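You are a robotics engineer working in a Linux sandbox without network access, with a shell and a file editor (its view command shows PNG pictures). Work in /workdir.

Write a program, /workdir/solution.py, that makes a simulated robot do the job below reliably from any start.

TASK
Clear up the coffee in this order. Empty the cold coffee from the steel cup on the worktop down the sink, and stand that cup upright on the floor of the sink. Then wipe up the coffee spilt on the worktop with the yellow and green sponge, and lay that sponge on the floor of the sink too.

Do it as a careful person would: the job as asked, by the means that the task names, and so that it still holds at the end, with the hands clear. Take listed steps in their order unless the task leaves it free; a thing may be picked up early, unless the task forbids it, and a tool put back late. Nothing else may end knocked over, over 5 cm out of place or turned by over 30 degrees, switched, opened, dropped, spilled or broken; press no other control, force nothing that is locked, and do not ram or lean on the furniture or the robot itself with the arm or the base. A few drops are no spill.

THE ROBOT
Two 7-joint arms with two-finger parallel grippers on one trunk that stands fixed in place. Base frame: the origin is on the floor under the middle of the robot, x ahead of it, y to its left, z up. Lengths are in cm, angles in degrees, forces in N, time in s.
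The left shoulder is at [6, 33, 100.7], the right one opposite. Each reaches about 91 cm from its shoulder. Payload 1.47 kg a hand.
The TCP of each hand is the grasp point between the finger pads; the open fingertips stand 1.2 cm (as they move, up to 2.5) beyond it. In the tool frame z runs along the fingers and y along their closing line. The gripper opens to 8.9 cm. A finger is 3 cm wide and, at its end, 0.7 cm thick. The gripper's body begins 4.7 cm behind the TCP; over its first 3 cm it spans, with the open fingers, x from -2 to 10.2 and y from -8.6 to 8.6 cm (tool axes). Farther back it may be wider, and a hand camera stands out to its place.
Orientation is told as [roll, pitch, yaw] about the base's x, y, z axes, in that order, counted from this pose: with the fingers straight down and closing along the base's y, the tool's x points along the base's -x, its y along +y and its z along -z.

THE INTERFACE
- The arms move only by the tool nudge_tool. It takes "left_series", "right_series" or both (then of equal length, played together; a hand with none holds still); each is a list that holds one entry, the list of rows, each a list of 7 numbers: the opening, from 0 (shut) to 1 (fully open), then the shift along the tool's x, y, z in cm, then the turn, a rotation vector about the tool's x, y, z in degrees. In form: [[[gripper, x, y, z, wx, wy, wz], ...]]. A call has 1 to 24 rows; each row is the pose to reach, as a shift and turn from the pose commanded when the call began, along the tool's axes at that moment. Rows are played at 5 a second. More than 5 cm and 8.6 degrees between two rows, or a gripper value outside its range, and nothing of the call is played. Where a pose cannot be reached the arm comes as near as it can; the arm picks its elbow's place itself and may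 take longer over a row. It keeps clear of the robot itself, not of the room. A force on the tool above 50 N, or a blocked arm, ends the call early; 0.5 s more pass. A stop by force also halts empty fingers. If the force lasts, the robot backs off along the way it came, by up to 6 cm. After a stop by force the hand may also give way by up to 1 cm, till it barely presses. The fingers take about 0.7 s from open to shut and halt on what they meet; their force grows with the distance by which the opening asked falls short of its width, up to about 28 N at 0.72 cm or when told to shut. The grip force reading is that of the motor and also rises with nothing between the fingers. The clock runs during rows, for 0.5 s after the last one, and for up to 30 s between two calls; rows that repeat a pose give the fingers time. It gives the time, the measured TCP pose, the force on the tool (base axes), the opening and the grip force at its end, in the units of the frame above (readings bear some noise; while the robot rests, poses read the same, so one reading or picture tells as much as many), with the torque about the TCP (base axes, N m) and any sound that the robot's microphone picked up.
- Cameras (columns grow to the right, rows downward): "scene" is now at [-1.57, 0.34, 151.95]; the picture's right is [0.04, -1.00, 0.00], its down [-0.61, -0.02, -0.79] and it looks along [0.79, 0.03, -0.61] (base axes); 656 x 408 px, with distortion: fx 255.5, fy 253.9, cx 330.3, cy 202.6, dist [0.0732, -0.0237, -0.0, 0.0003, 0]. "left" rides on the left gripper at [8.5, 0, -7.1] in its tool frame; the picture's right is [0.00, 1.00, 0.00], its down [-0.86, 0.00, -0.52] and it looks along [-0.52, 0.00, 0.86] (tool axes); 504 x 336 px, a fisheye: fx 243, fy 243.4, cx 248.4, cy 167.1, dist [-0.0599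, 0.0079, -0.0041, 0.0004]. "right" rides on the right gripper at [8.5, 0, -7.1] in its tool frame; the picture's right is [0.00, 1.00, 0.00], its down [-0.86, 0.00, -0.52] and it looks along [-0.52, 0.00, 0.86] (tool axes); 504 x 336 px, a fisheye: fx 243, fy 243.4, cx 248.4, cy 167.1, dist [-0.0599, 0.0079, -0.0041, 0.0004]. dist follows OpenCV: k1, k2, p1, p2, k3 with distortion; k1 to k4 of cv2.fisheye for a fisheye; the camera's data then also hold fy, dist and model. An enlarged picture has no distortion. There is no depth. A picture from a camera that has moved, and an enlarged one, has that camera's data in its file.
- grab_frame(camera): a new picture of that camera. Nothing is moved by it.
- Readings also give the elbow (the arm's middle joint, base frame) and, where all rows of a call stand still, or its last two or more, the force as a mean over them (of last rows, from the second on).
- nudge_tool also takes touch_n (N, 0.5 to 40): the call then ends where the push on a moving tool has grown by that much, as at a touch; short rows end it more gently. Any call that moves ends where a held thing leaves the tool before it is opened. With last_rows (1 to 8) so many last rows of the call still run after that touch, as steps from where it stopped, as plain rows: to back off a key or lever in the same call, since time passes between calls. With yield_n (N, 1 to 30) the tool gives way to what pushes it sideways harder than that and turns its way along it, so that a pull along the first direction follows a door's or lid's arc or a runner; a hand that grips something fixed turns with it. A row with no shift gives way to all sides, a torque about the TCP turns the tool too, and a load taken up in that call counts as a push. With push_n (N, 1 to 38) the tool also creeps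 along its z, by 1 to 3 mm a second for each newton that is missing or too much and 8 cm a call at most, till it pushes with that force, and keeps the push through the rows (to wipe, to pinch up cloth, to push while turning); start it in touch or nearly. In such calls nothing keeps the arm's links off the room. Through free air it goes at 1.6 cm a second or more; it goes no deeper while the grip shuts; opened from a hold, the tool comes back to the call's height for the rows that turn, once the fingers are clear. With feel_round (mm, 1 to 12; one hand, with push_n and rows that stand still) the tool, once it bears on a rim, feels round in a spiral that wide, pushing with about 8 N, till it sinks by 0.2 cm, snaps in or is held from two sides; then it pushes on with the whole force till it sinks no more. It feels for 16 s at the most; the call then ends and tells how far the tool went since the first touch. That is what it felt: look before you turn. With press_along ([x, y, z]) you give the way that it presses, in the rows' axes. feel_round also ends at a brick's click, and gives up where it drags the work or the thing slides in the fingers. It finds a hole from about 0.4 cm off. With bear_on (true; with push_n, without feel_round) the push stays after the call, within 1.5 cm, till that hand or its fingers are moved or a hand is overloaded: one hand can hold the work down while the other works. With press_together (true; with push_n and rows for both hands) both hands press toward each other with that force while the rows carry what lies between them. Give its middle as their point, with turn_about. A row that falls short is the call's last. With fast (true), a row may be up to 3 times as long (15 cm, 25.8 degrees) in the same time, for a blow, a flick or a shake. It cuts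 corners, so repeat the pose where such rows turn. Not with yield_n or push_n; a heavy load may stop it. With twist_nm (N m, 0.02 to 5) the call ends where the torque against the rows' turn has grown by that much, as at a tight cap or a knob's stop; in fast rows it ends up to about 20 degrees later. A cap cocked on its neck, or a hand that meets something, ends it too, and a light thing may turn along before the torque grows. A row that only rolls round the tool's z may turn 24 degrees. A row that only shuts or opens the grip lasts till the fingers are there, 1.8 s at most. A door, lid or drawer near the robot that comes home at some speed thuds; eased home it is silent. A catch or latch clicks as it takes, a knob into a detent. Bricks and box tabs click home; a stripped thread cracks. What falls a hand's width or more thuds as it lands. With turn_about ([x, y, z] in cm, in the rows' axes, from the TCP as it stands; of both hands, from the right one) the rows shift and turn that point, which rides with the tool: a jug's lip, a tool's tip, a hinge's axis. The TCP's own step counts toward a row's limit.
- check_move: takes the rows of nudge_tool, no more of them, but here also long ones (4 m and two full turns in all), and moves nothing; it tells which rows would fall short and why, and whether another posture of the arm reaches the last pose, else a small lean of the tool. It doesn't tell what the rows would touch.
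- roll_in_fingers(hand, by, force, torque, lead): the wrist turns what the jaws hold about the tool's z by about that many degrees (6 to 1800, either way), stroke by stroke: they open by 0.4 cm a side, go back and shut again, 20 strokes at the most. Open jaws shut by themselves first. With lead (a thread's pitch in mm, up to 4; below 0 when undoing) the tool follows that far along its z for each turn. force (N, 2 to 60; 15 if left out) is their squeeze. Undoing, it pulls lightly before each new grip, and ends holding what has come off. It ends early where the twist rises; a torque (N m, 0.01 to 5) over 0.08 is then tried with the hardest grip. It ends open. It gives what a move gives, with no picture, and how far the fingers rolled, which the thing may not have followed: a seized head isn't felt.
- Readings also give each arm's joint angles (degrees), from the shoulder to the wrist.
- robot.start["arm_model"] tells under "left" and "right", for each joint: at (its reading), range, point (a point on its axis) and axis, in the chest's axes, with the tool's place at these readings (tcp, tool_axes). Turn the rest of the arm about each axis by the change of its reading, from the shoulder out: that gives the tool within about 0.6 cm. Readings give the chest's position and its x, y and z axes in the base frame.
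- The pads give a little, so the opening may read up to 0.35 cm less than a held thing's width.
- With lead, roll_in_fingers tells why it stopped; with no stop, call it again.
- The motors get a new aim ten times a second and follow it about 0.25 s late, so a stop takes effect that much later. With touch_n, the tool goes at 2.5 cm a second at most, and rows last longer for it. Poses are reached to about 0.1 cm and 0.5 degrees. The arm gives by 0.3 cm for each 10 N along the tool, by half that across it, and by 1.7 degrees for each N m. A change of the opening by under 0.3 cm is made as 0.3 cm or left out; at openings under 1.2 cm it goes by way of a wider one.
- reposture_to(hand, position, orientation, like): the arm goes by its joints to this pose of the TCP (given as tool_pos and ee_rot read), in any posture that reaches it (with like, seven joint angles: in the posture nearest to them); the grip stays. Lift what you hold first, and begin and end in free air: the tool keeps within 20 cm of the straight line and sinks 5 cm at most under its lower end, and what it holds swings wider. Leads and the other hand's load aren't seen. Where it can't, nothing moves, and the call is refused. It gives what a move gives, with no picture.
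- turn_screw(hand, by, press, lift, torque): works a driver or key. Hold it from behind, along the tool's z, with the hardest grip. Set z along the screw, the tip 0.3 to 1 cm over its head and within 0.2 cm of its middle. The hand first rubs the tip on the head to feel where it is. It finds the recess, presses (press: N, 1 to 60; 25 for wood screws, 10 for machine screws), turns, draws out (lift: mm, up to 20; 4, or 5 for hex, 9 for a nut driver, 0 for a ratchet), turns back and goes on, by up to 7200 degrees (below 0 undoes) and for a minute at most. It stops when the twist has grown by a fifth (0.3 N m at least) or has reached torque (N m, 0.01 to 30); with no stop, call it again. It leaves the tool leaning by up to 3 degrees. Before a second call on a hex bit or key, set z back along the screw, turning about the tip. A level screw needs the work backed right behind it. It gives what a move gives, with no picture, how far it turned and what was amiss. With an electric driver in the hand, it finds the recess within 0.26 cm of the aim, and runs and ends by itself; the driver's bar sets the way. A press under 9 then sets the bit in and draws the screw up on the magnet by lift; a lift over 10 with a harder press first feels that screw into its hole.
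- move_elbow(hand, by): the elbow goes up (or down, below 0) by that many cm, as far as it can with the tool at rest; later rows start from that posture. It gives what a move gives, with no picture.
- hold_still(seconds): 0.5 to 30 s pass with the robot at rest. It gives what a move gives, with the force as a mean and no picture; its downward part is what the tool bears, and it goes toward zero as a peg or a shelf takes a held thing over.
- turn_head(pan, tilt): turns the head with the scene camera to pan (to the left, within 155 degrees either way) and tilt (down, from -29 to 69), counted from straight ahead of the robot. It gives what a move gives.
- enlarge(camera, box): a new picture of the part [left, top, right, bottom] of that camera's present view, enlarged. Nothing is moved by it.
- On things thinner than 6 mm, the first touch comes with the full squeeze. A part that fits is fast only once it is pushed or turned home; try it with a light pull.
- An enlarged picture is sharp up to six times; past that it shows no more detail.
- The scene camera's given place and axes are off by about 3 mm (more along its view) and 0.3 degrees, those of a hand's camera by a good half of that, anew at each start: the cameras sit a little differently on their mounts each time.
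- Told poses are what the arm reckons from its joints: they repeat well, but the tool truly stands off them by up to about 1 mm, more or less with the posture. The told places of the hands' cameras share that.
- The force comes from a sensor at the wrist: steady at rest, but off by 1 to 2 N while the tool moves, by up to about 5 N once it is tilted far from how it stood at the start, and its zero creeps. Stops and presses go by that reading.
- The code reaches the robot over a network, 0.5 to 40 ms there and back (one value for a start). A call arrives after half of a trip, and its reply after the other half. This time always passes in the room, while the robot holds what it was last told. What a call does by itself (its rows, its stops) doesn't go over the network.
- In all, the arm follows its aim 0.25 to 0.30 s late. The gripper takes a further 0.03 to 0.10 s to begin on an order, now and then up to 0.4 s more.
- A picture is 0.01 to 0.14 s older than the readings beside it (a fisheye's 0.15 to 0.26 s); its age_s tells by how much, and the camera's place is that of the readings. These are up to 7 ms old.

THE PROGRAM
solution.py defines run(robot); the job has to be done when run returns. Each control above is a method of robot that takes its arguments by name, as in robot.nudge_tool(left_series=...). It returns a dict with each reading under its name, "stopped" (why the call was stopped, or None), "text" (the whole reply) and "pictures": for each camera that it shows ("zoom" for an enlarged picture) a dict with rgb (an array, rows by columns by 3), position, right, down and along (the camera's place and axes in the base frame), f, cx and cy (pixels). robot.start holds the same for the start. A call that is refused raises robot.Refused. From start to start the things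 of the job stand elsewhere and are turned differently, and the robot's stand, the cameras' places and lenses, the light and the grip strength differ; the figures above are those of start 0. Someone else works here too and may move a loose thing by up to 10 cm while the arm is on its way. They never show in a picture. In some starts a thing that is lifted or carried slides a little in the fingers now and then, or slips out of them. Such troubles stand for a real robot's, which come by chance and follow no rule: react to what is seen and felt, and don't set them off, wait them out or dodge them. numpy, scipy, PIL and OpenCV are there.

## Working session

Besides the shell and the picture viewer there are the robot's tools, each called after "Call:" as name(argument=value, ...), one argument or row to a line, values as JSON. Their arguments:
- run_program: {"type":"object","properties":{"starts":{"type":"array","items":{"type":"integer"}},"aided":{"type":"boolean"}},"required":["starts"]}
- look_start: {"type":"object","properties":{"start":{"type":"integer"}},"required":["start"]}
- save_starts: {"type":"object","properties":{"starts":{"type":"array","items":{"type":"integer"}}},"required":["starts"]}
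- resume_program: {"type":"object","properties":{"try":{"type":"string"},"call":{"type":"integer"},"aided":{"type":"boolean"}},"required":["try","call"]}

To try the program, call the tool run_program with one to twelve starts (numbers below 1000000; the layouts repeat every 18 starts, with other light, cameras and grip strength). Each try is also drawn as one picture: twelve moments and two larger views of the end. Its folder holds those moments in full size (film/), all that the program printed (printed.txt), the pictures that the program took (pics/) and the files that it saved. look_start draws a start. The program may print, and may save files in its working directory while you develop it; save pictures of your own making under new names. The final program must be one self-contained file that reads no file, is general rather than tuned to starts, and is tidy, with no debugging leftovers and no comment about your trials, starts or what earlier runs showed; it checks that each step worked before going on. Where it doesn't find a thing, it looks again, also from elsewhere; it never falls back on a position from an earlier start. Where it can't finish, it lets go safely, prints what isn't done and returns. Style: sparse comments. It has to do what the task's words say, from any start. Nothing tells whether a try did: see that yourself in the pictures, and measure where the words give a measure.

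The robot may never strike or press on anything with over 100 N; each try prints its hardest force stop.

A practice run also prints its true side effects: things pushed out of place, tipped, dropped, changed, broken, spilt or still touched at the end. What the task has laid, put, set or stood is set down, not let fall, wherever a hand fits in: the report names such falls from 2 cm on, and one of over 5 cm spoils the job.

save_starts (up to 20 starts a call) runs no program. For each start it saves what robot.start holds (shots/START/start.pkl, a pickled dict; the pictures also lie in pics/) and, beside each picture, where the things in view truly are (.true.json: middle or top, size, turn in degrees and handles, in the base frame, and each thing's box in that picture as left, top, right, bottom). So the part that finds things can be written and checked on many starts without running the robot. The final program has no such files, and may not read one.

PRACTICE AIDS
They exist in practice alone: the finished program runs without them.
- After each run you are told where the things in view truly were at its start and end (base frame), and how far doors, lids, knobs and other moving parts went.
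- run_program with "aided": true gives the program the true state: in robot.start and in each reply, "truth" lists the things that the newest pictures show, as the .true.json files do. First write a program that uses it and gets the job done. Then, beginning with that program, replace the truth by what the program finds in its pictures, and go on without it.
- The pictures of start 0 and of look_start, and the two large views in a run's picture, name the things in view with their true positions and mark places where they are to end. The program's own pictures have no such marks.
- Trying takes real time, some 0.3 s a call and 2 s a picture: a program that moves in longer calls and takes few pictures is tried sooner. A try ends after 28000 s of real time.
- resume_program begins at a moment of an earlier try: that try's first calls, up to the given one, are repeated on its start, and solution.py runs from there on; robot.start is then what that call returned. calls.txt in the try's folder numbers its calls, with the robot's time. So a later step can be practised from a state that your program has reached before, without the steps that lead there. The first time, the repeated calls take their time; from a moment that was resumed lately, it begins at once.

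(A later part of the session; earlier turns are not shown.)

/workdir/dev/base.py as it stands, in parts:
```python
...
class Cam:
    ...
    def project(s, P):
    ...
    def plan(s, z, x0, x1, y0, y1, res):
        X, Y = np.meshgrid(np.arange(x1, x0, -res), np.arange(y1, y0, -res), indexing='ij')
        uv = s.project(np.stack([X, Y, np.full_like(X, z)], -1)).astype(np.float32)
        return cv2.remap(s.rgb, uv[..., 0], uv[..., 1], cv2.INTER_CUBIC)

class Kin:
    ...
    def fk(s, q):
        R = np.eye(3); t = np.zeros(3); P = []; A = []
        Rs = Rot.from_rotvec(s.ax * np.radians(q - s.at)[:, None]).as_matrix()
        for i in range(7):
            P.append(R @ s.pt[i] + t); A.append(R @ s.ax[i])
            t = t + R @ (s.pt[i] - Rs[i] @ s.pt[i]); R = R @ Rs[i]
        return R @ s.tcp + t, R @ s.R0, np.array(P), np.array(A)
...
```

View /workdir/v/a.png

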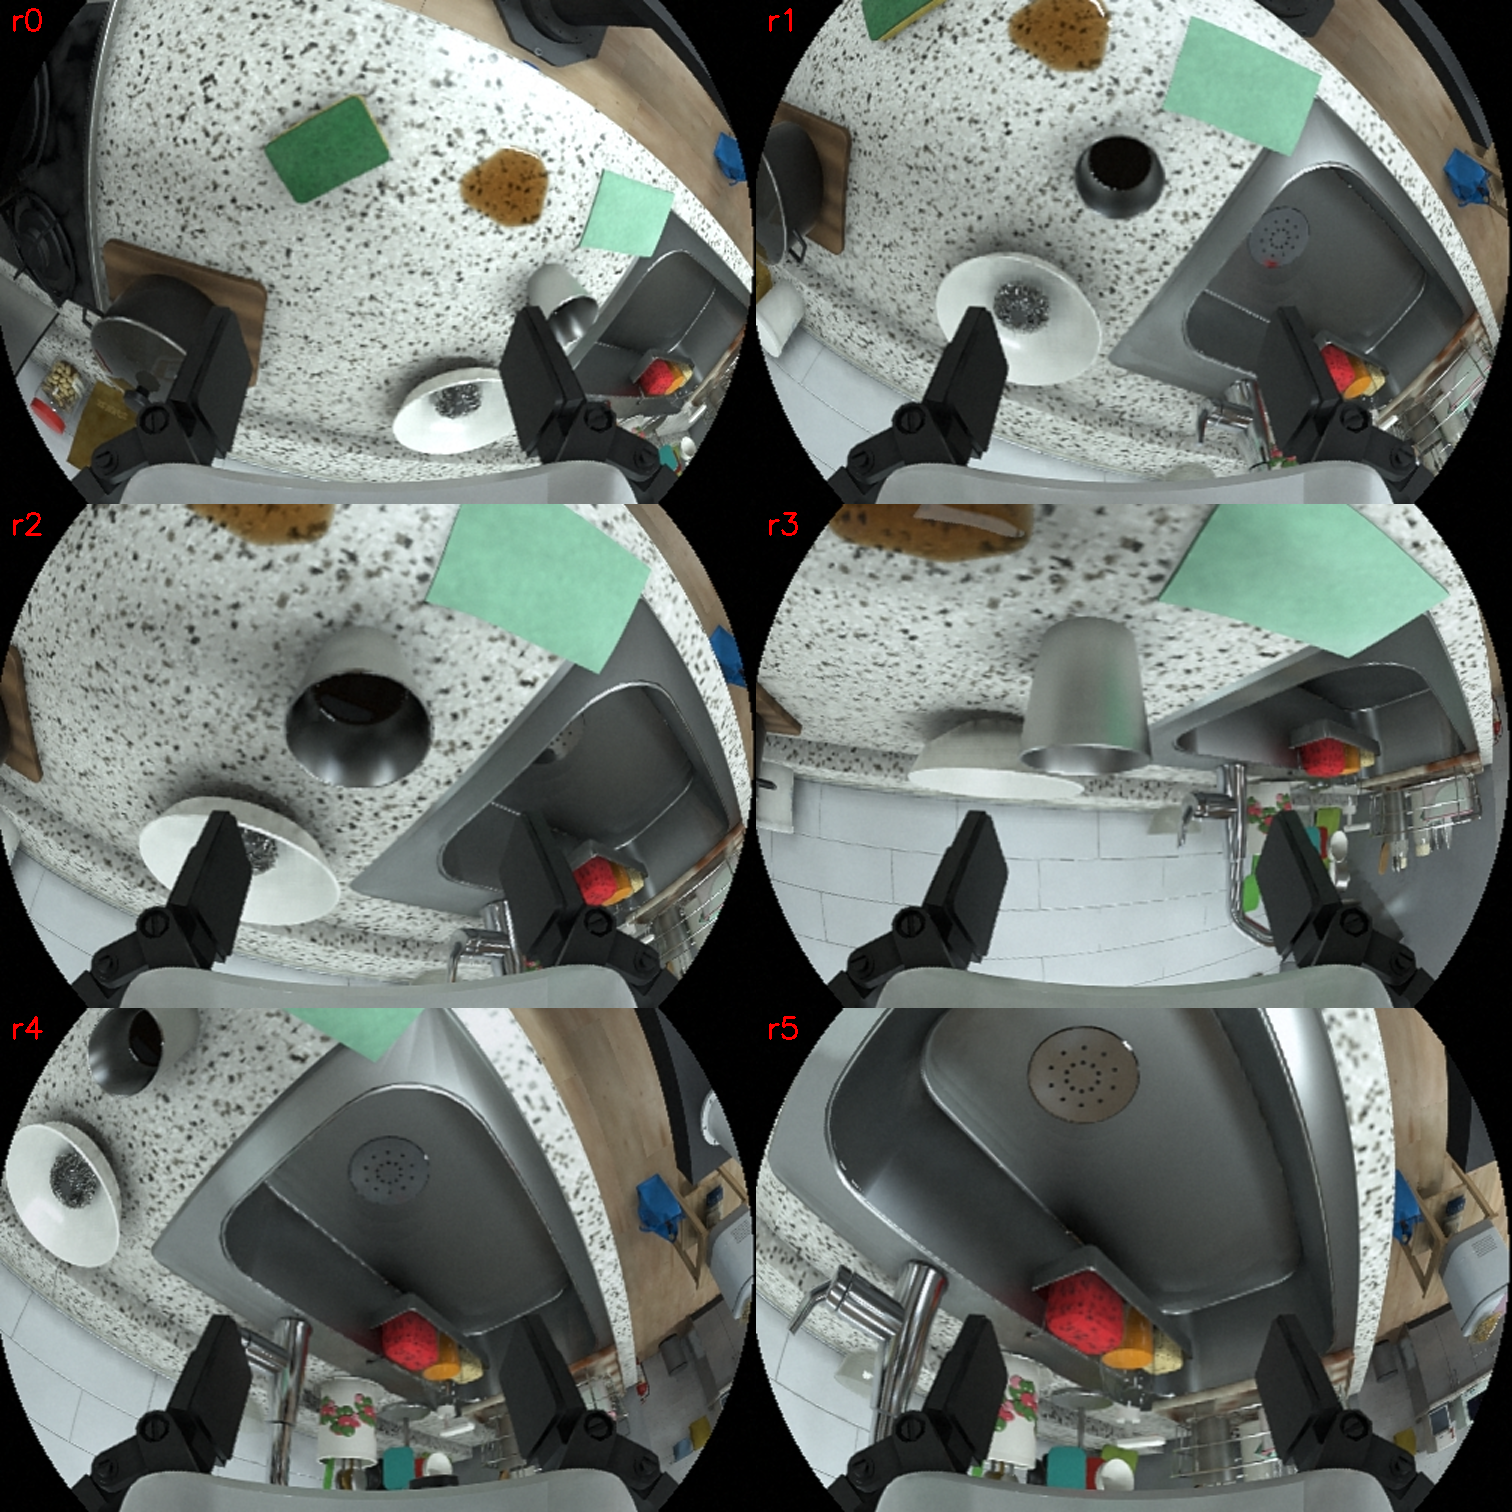

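View /workdir/v/b.png

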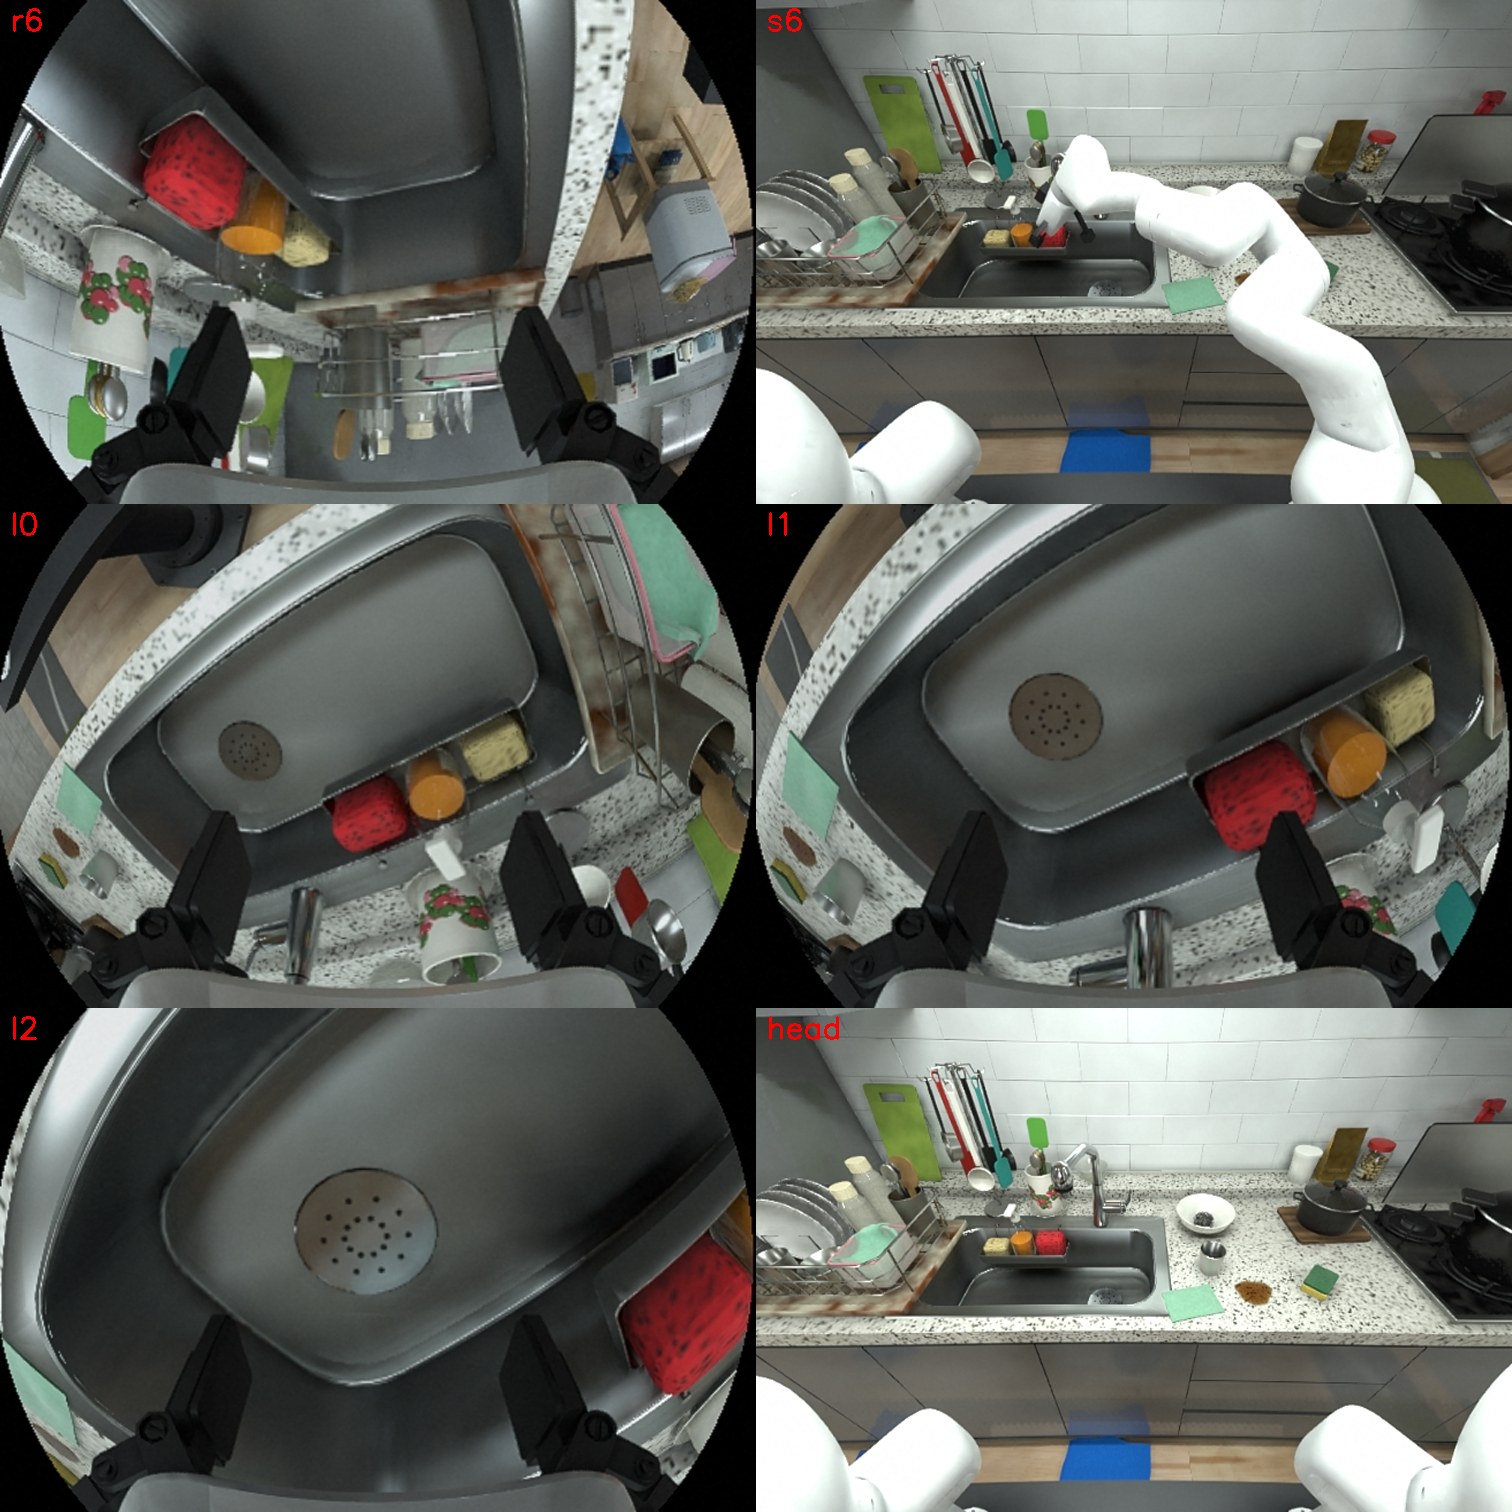

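```bash
cd /workdir; cat > dev/viz.py <<'EOF'
import sys; sys.path.insert(0,'/workdir/dev')
from base import *
import pickle, json
def grid(c,z,x0,x1,y0,y1,res,step=5):
    im=np.ascontiguousarray(c.plan(z,x0,x1,y0,y1,res)[:,:,::-1])
    for x in range(int(np.ceil(x0/step)*step),int(x1),step):
        r=int((x1-x)/res); cv2.line(im,(0,r),(12,r),(0,255,255),1); cv2.putText(im,str(x),(14,r+4),0,0.4,(0,255,255),1)
        for y in range(int(np.ceil(y0/step)*step),int(y1),step): cv2.circle(im,(int((y1-y)/res),r),1,(0,0,255),-1)
    for y in range(int(np.ceil(y0/step)*step),int(y1),step):
        cc=int((y1-y)/res); cv2.putText(im,str(y),(cc-8,12),0,0.4,(0,255,255),1)
    return im
def load(path):
    p=json.load(open(path+'.json')); p['rgb']=cv2.imread(path+'.png')[:,:,::-1].copy(); return p
EOF
python3 -c "
import sys; sys.path.insert(0,'dev')
from viz import *
k=pickle.load(open('runs/003_start0/keep.pkl','rb'))
a=grid(Cam(k['head']),88,38,105,-75,75,0.11)
b=grid(Cam(k['l0']),88,45,90,-10,65,0.11)
c=grid(Cam(k['l0']),70.2,45,90,-10,65,0.11)
bc=np.hstack([b,c]); w=min(a.shape[1],bc.shape[1])
cv2.imwrite('v/a.png',np.vstack([a[:,:w],bc[:,:w]]))
z=pickle.load(open('runs/002_start0/keep.pkl','rb'))
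print({a:(b if a!='rgb' else b.shape) for a,b in z['z1']['zoom'].items()})
cv2.imwrite('v/b.png',np.vstack([cv2.resize(z[n]['zoom']['rgb'][:,:,::-1],None,fx=1.6,fy=1.6,interpolation=cv2.INTER_CUBIC) for n in ['z1','z2']]))
"
```

```text
{'position': array([ -1.84,  -0.  , 151.33]), 'right': array([-1.e-04, -1.e+00,  0.e+00]), 'down': array([-6.690e-01,  1.000e-04, -7.433e-01]), 'along': array([ 7.433e-01, -1.000e-04, -6.690e-01]), 'f': 558.0, 'cx': 493.8, 'cy': 221.9, 'age_s': 0.077, 'rgb': (412, 656, 3)}
```

View /workdir/v/a.png

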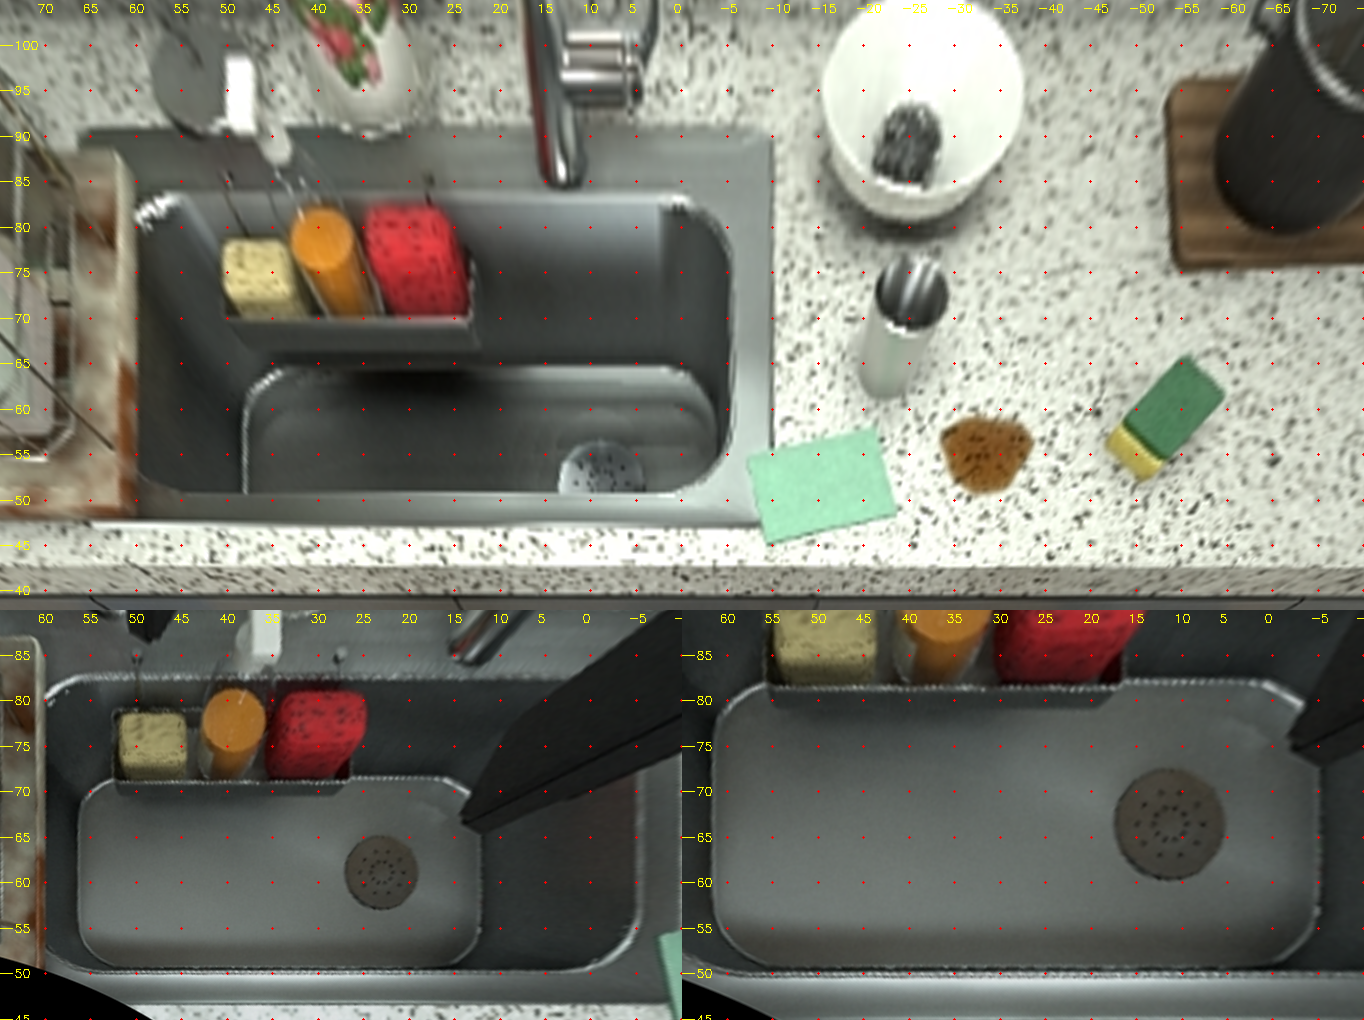

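View /workdir/v/b.png

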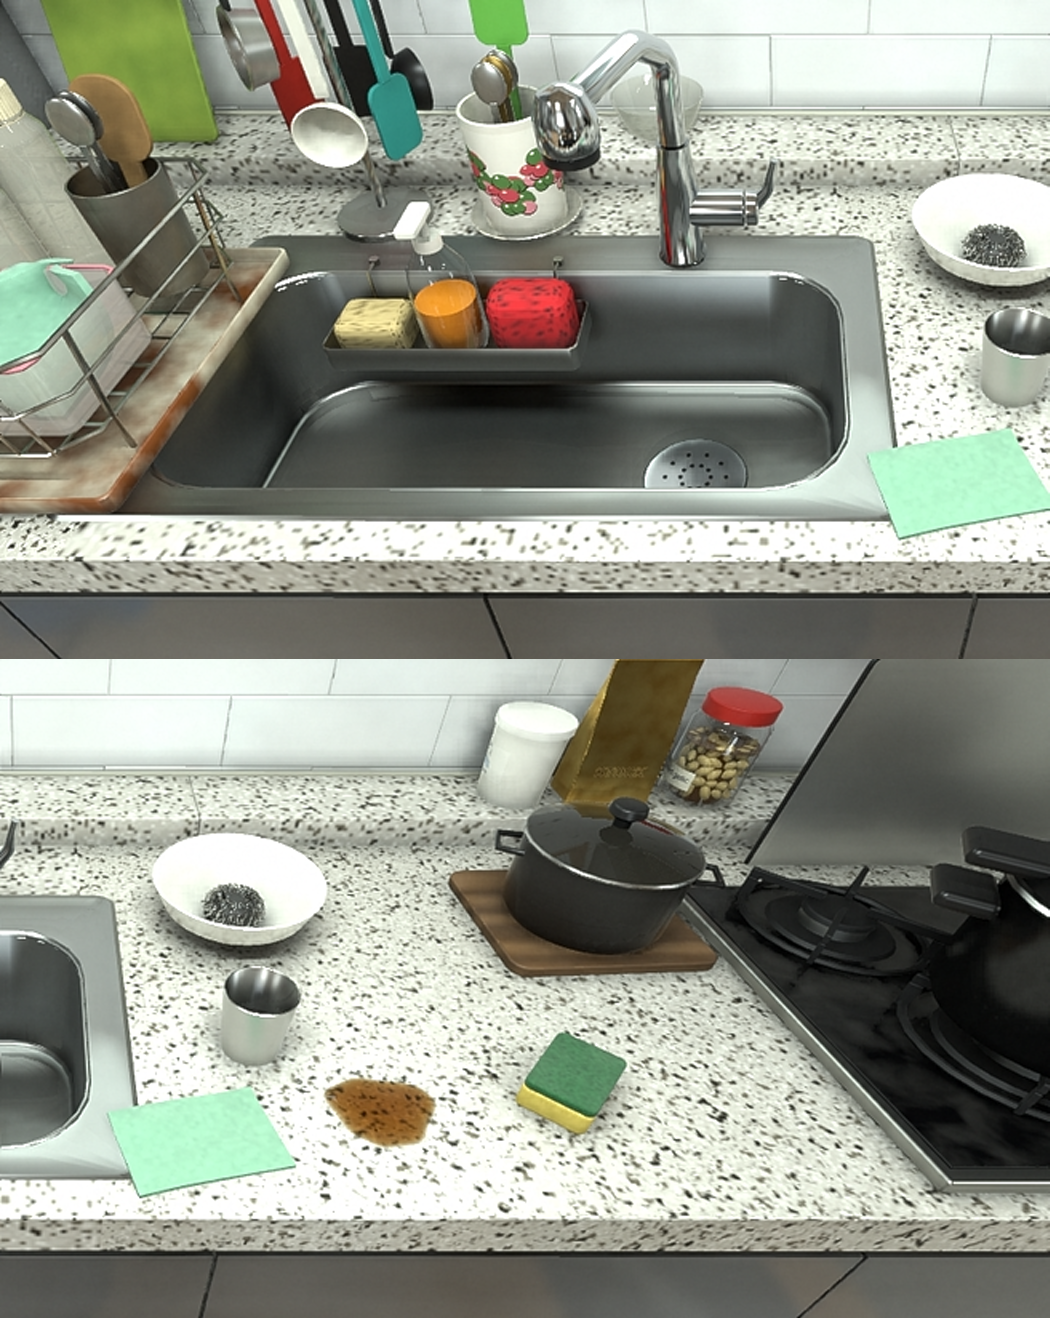

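```bash
cd /workdir; cat >> dev/viz.py <<'EOF'
def spheres(K,q):
    p,R,P,A=K.fk(np.array(q,float))
    S=[]
    sh,el,W=P[0],P[3],P[4]
    for t in np.linspace(0,1,8): S.append((sh+(el-sh)*t,6.0,'upper'))
    fa=A[4]; 
    if fa@(W-el)<0: fa=-fa
    b=W-fa*34.25
    for t in np.linspace(0,1,3): S.append((el+(b-el)*t+fa*4*t,5.5,'elbow'))
    for t in np.linspace(0.15,1,10): S.append((b+(W-b)*t,4.8,'fore'))
    for sg in (-1,1): S.append((W+A[5]*3*sg-fa*2,4.8,'wrist'))
    z=R[:,2]
    for d in (9,12,15,18,21,24): S.append((p-z*d,4.5,'hand'))
    for sg in (-1,1):
        S.append((p+R@[0,6.6*sg,-6.5],2.0,'knuckle')); S.append((p+R@[0,4.8*sg,0],1.2,'finger'))
    S.append((p+R@[8.3,0,-7],2.4,'cam')); S.append((p+R@[6,0,-11],2,'cam'))
    return S
def draw(im,c,S,k=1):
    for ctr,r,n in S:
        uv=c.project(ctr)*k; d=np.linalg.norm(ctr-c.pos)
        if (ctr-c.pos)@c.R[2]>5:
            v=(ctr-c.pos)/d; a=np.cross(v,[0,0,1.]); a/=np.linalg.norm(a); b=np.cross(v,a); t=np.linspace(0,6.3,40)
            pts=c.project(ctr+r*(np.cos(t)[:,None]*a+np.sin(t)[:,None]*b))*k
            cv2.polylines(im,[pts.astype(np.int32)],True,(0,0,255),1)
EOF
python3 -c "
import sys; sys.path.insert(0,'dev')
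from viz import *
k=pickle.load(open('runs/003_start0/keep.pkl','rb'))
out=[]
for i in (8,14):
    s=pickle.load(open(f'shots/{i}/start.pkl','rb')); c=Cam(s['pictures']['scene']); im=cv2.resize(c.rgb[:,:,::-1],None,fx=1.2,fy=1.2)
    for h in ('left','right'): draw(im,c,spheres(Kin(s,h),s[h+'_joint angles']),1.2)
    out.append(im)
s=pickle.load(open(f'shots/0/start.pkl','rb'))
for n,q in (('s6',[42.9,39.8,2.2,61.4,17.4,48.5,146]),('s3',[9,-16.2,1.3,142.4,54.4,17.5,112.8])):
    c=Cam(k[n]); im=cv2.resize(c.rgb[:,:,::-1],None,fx=2.4,fy=2.4); draw(im,c,spheres(Kin(s,'right'),q),2.4); out.append(im[200:200+out[0].shape[0],550:550+out[0].shape[1]])
cv2.imwrite('v/a.png',np.vstack([np.hstack(out[:2]),np.hstack(out[2:])]))
"
```

```text
(no output)
```

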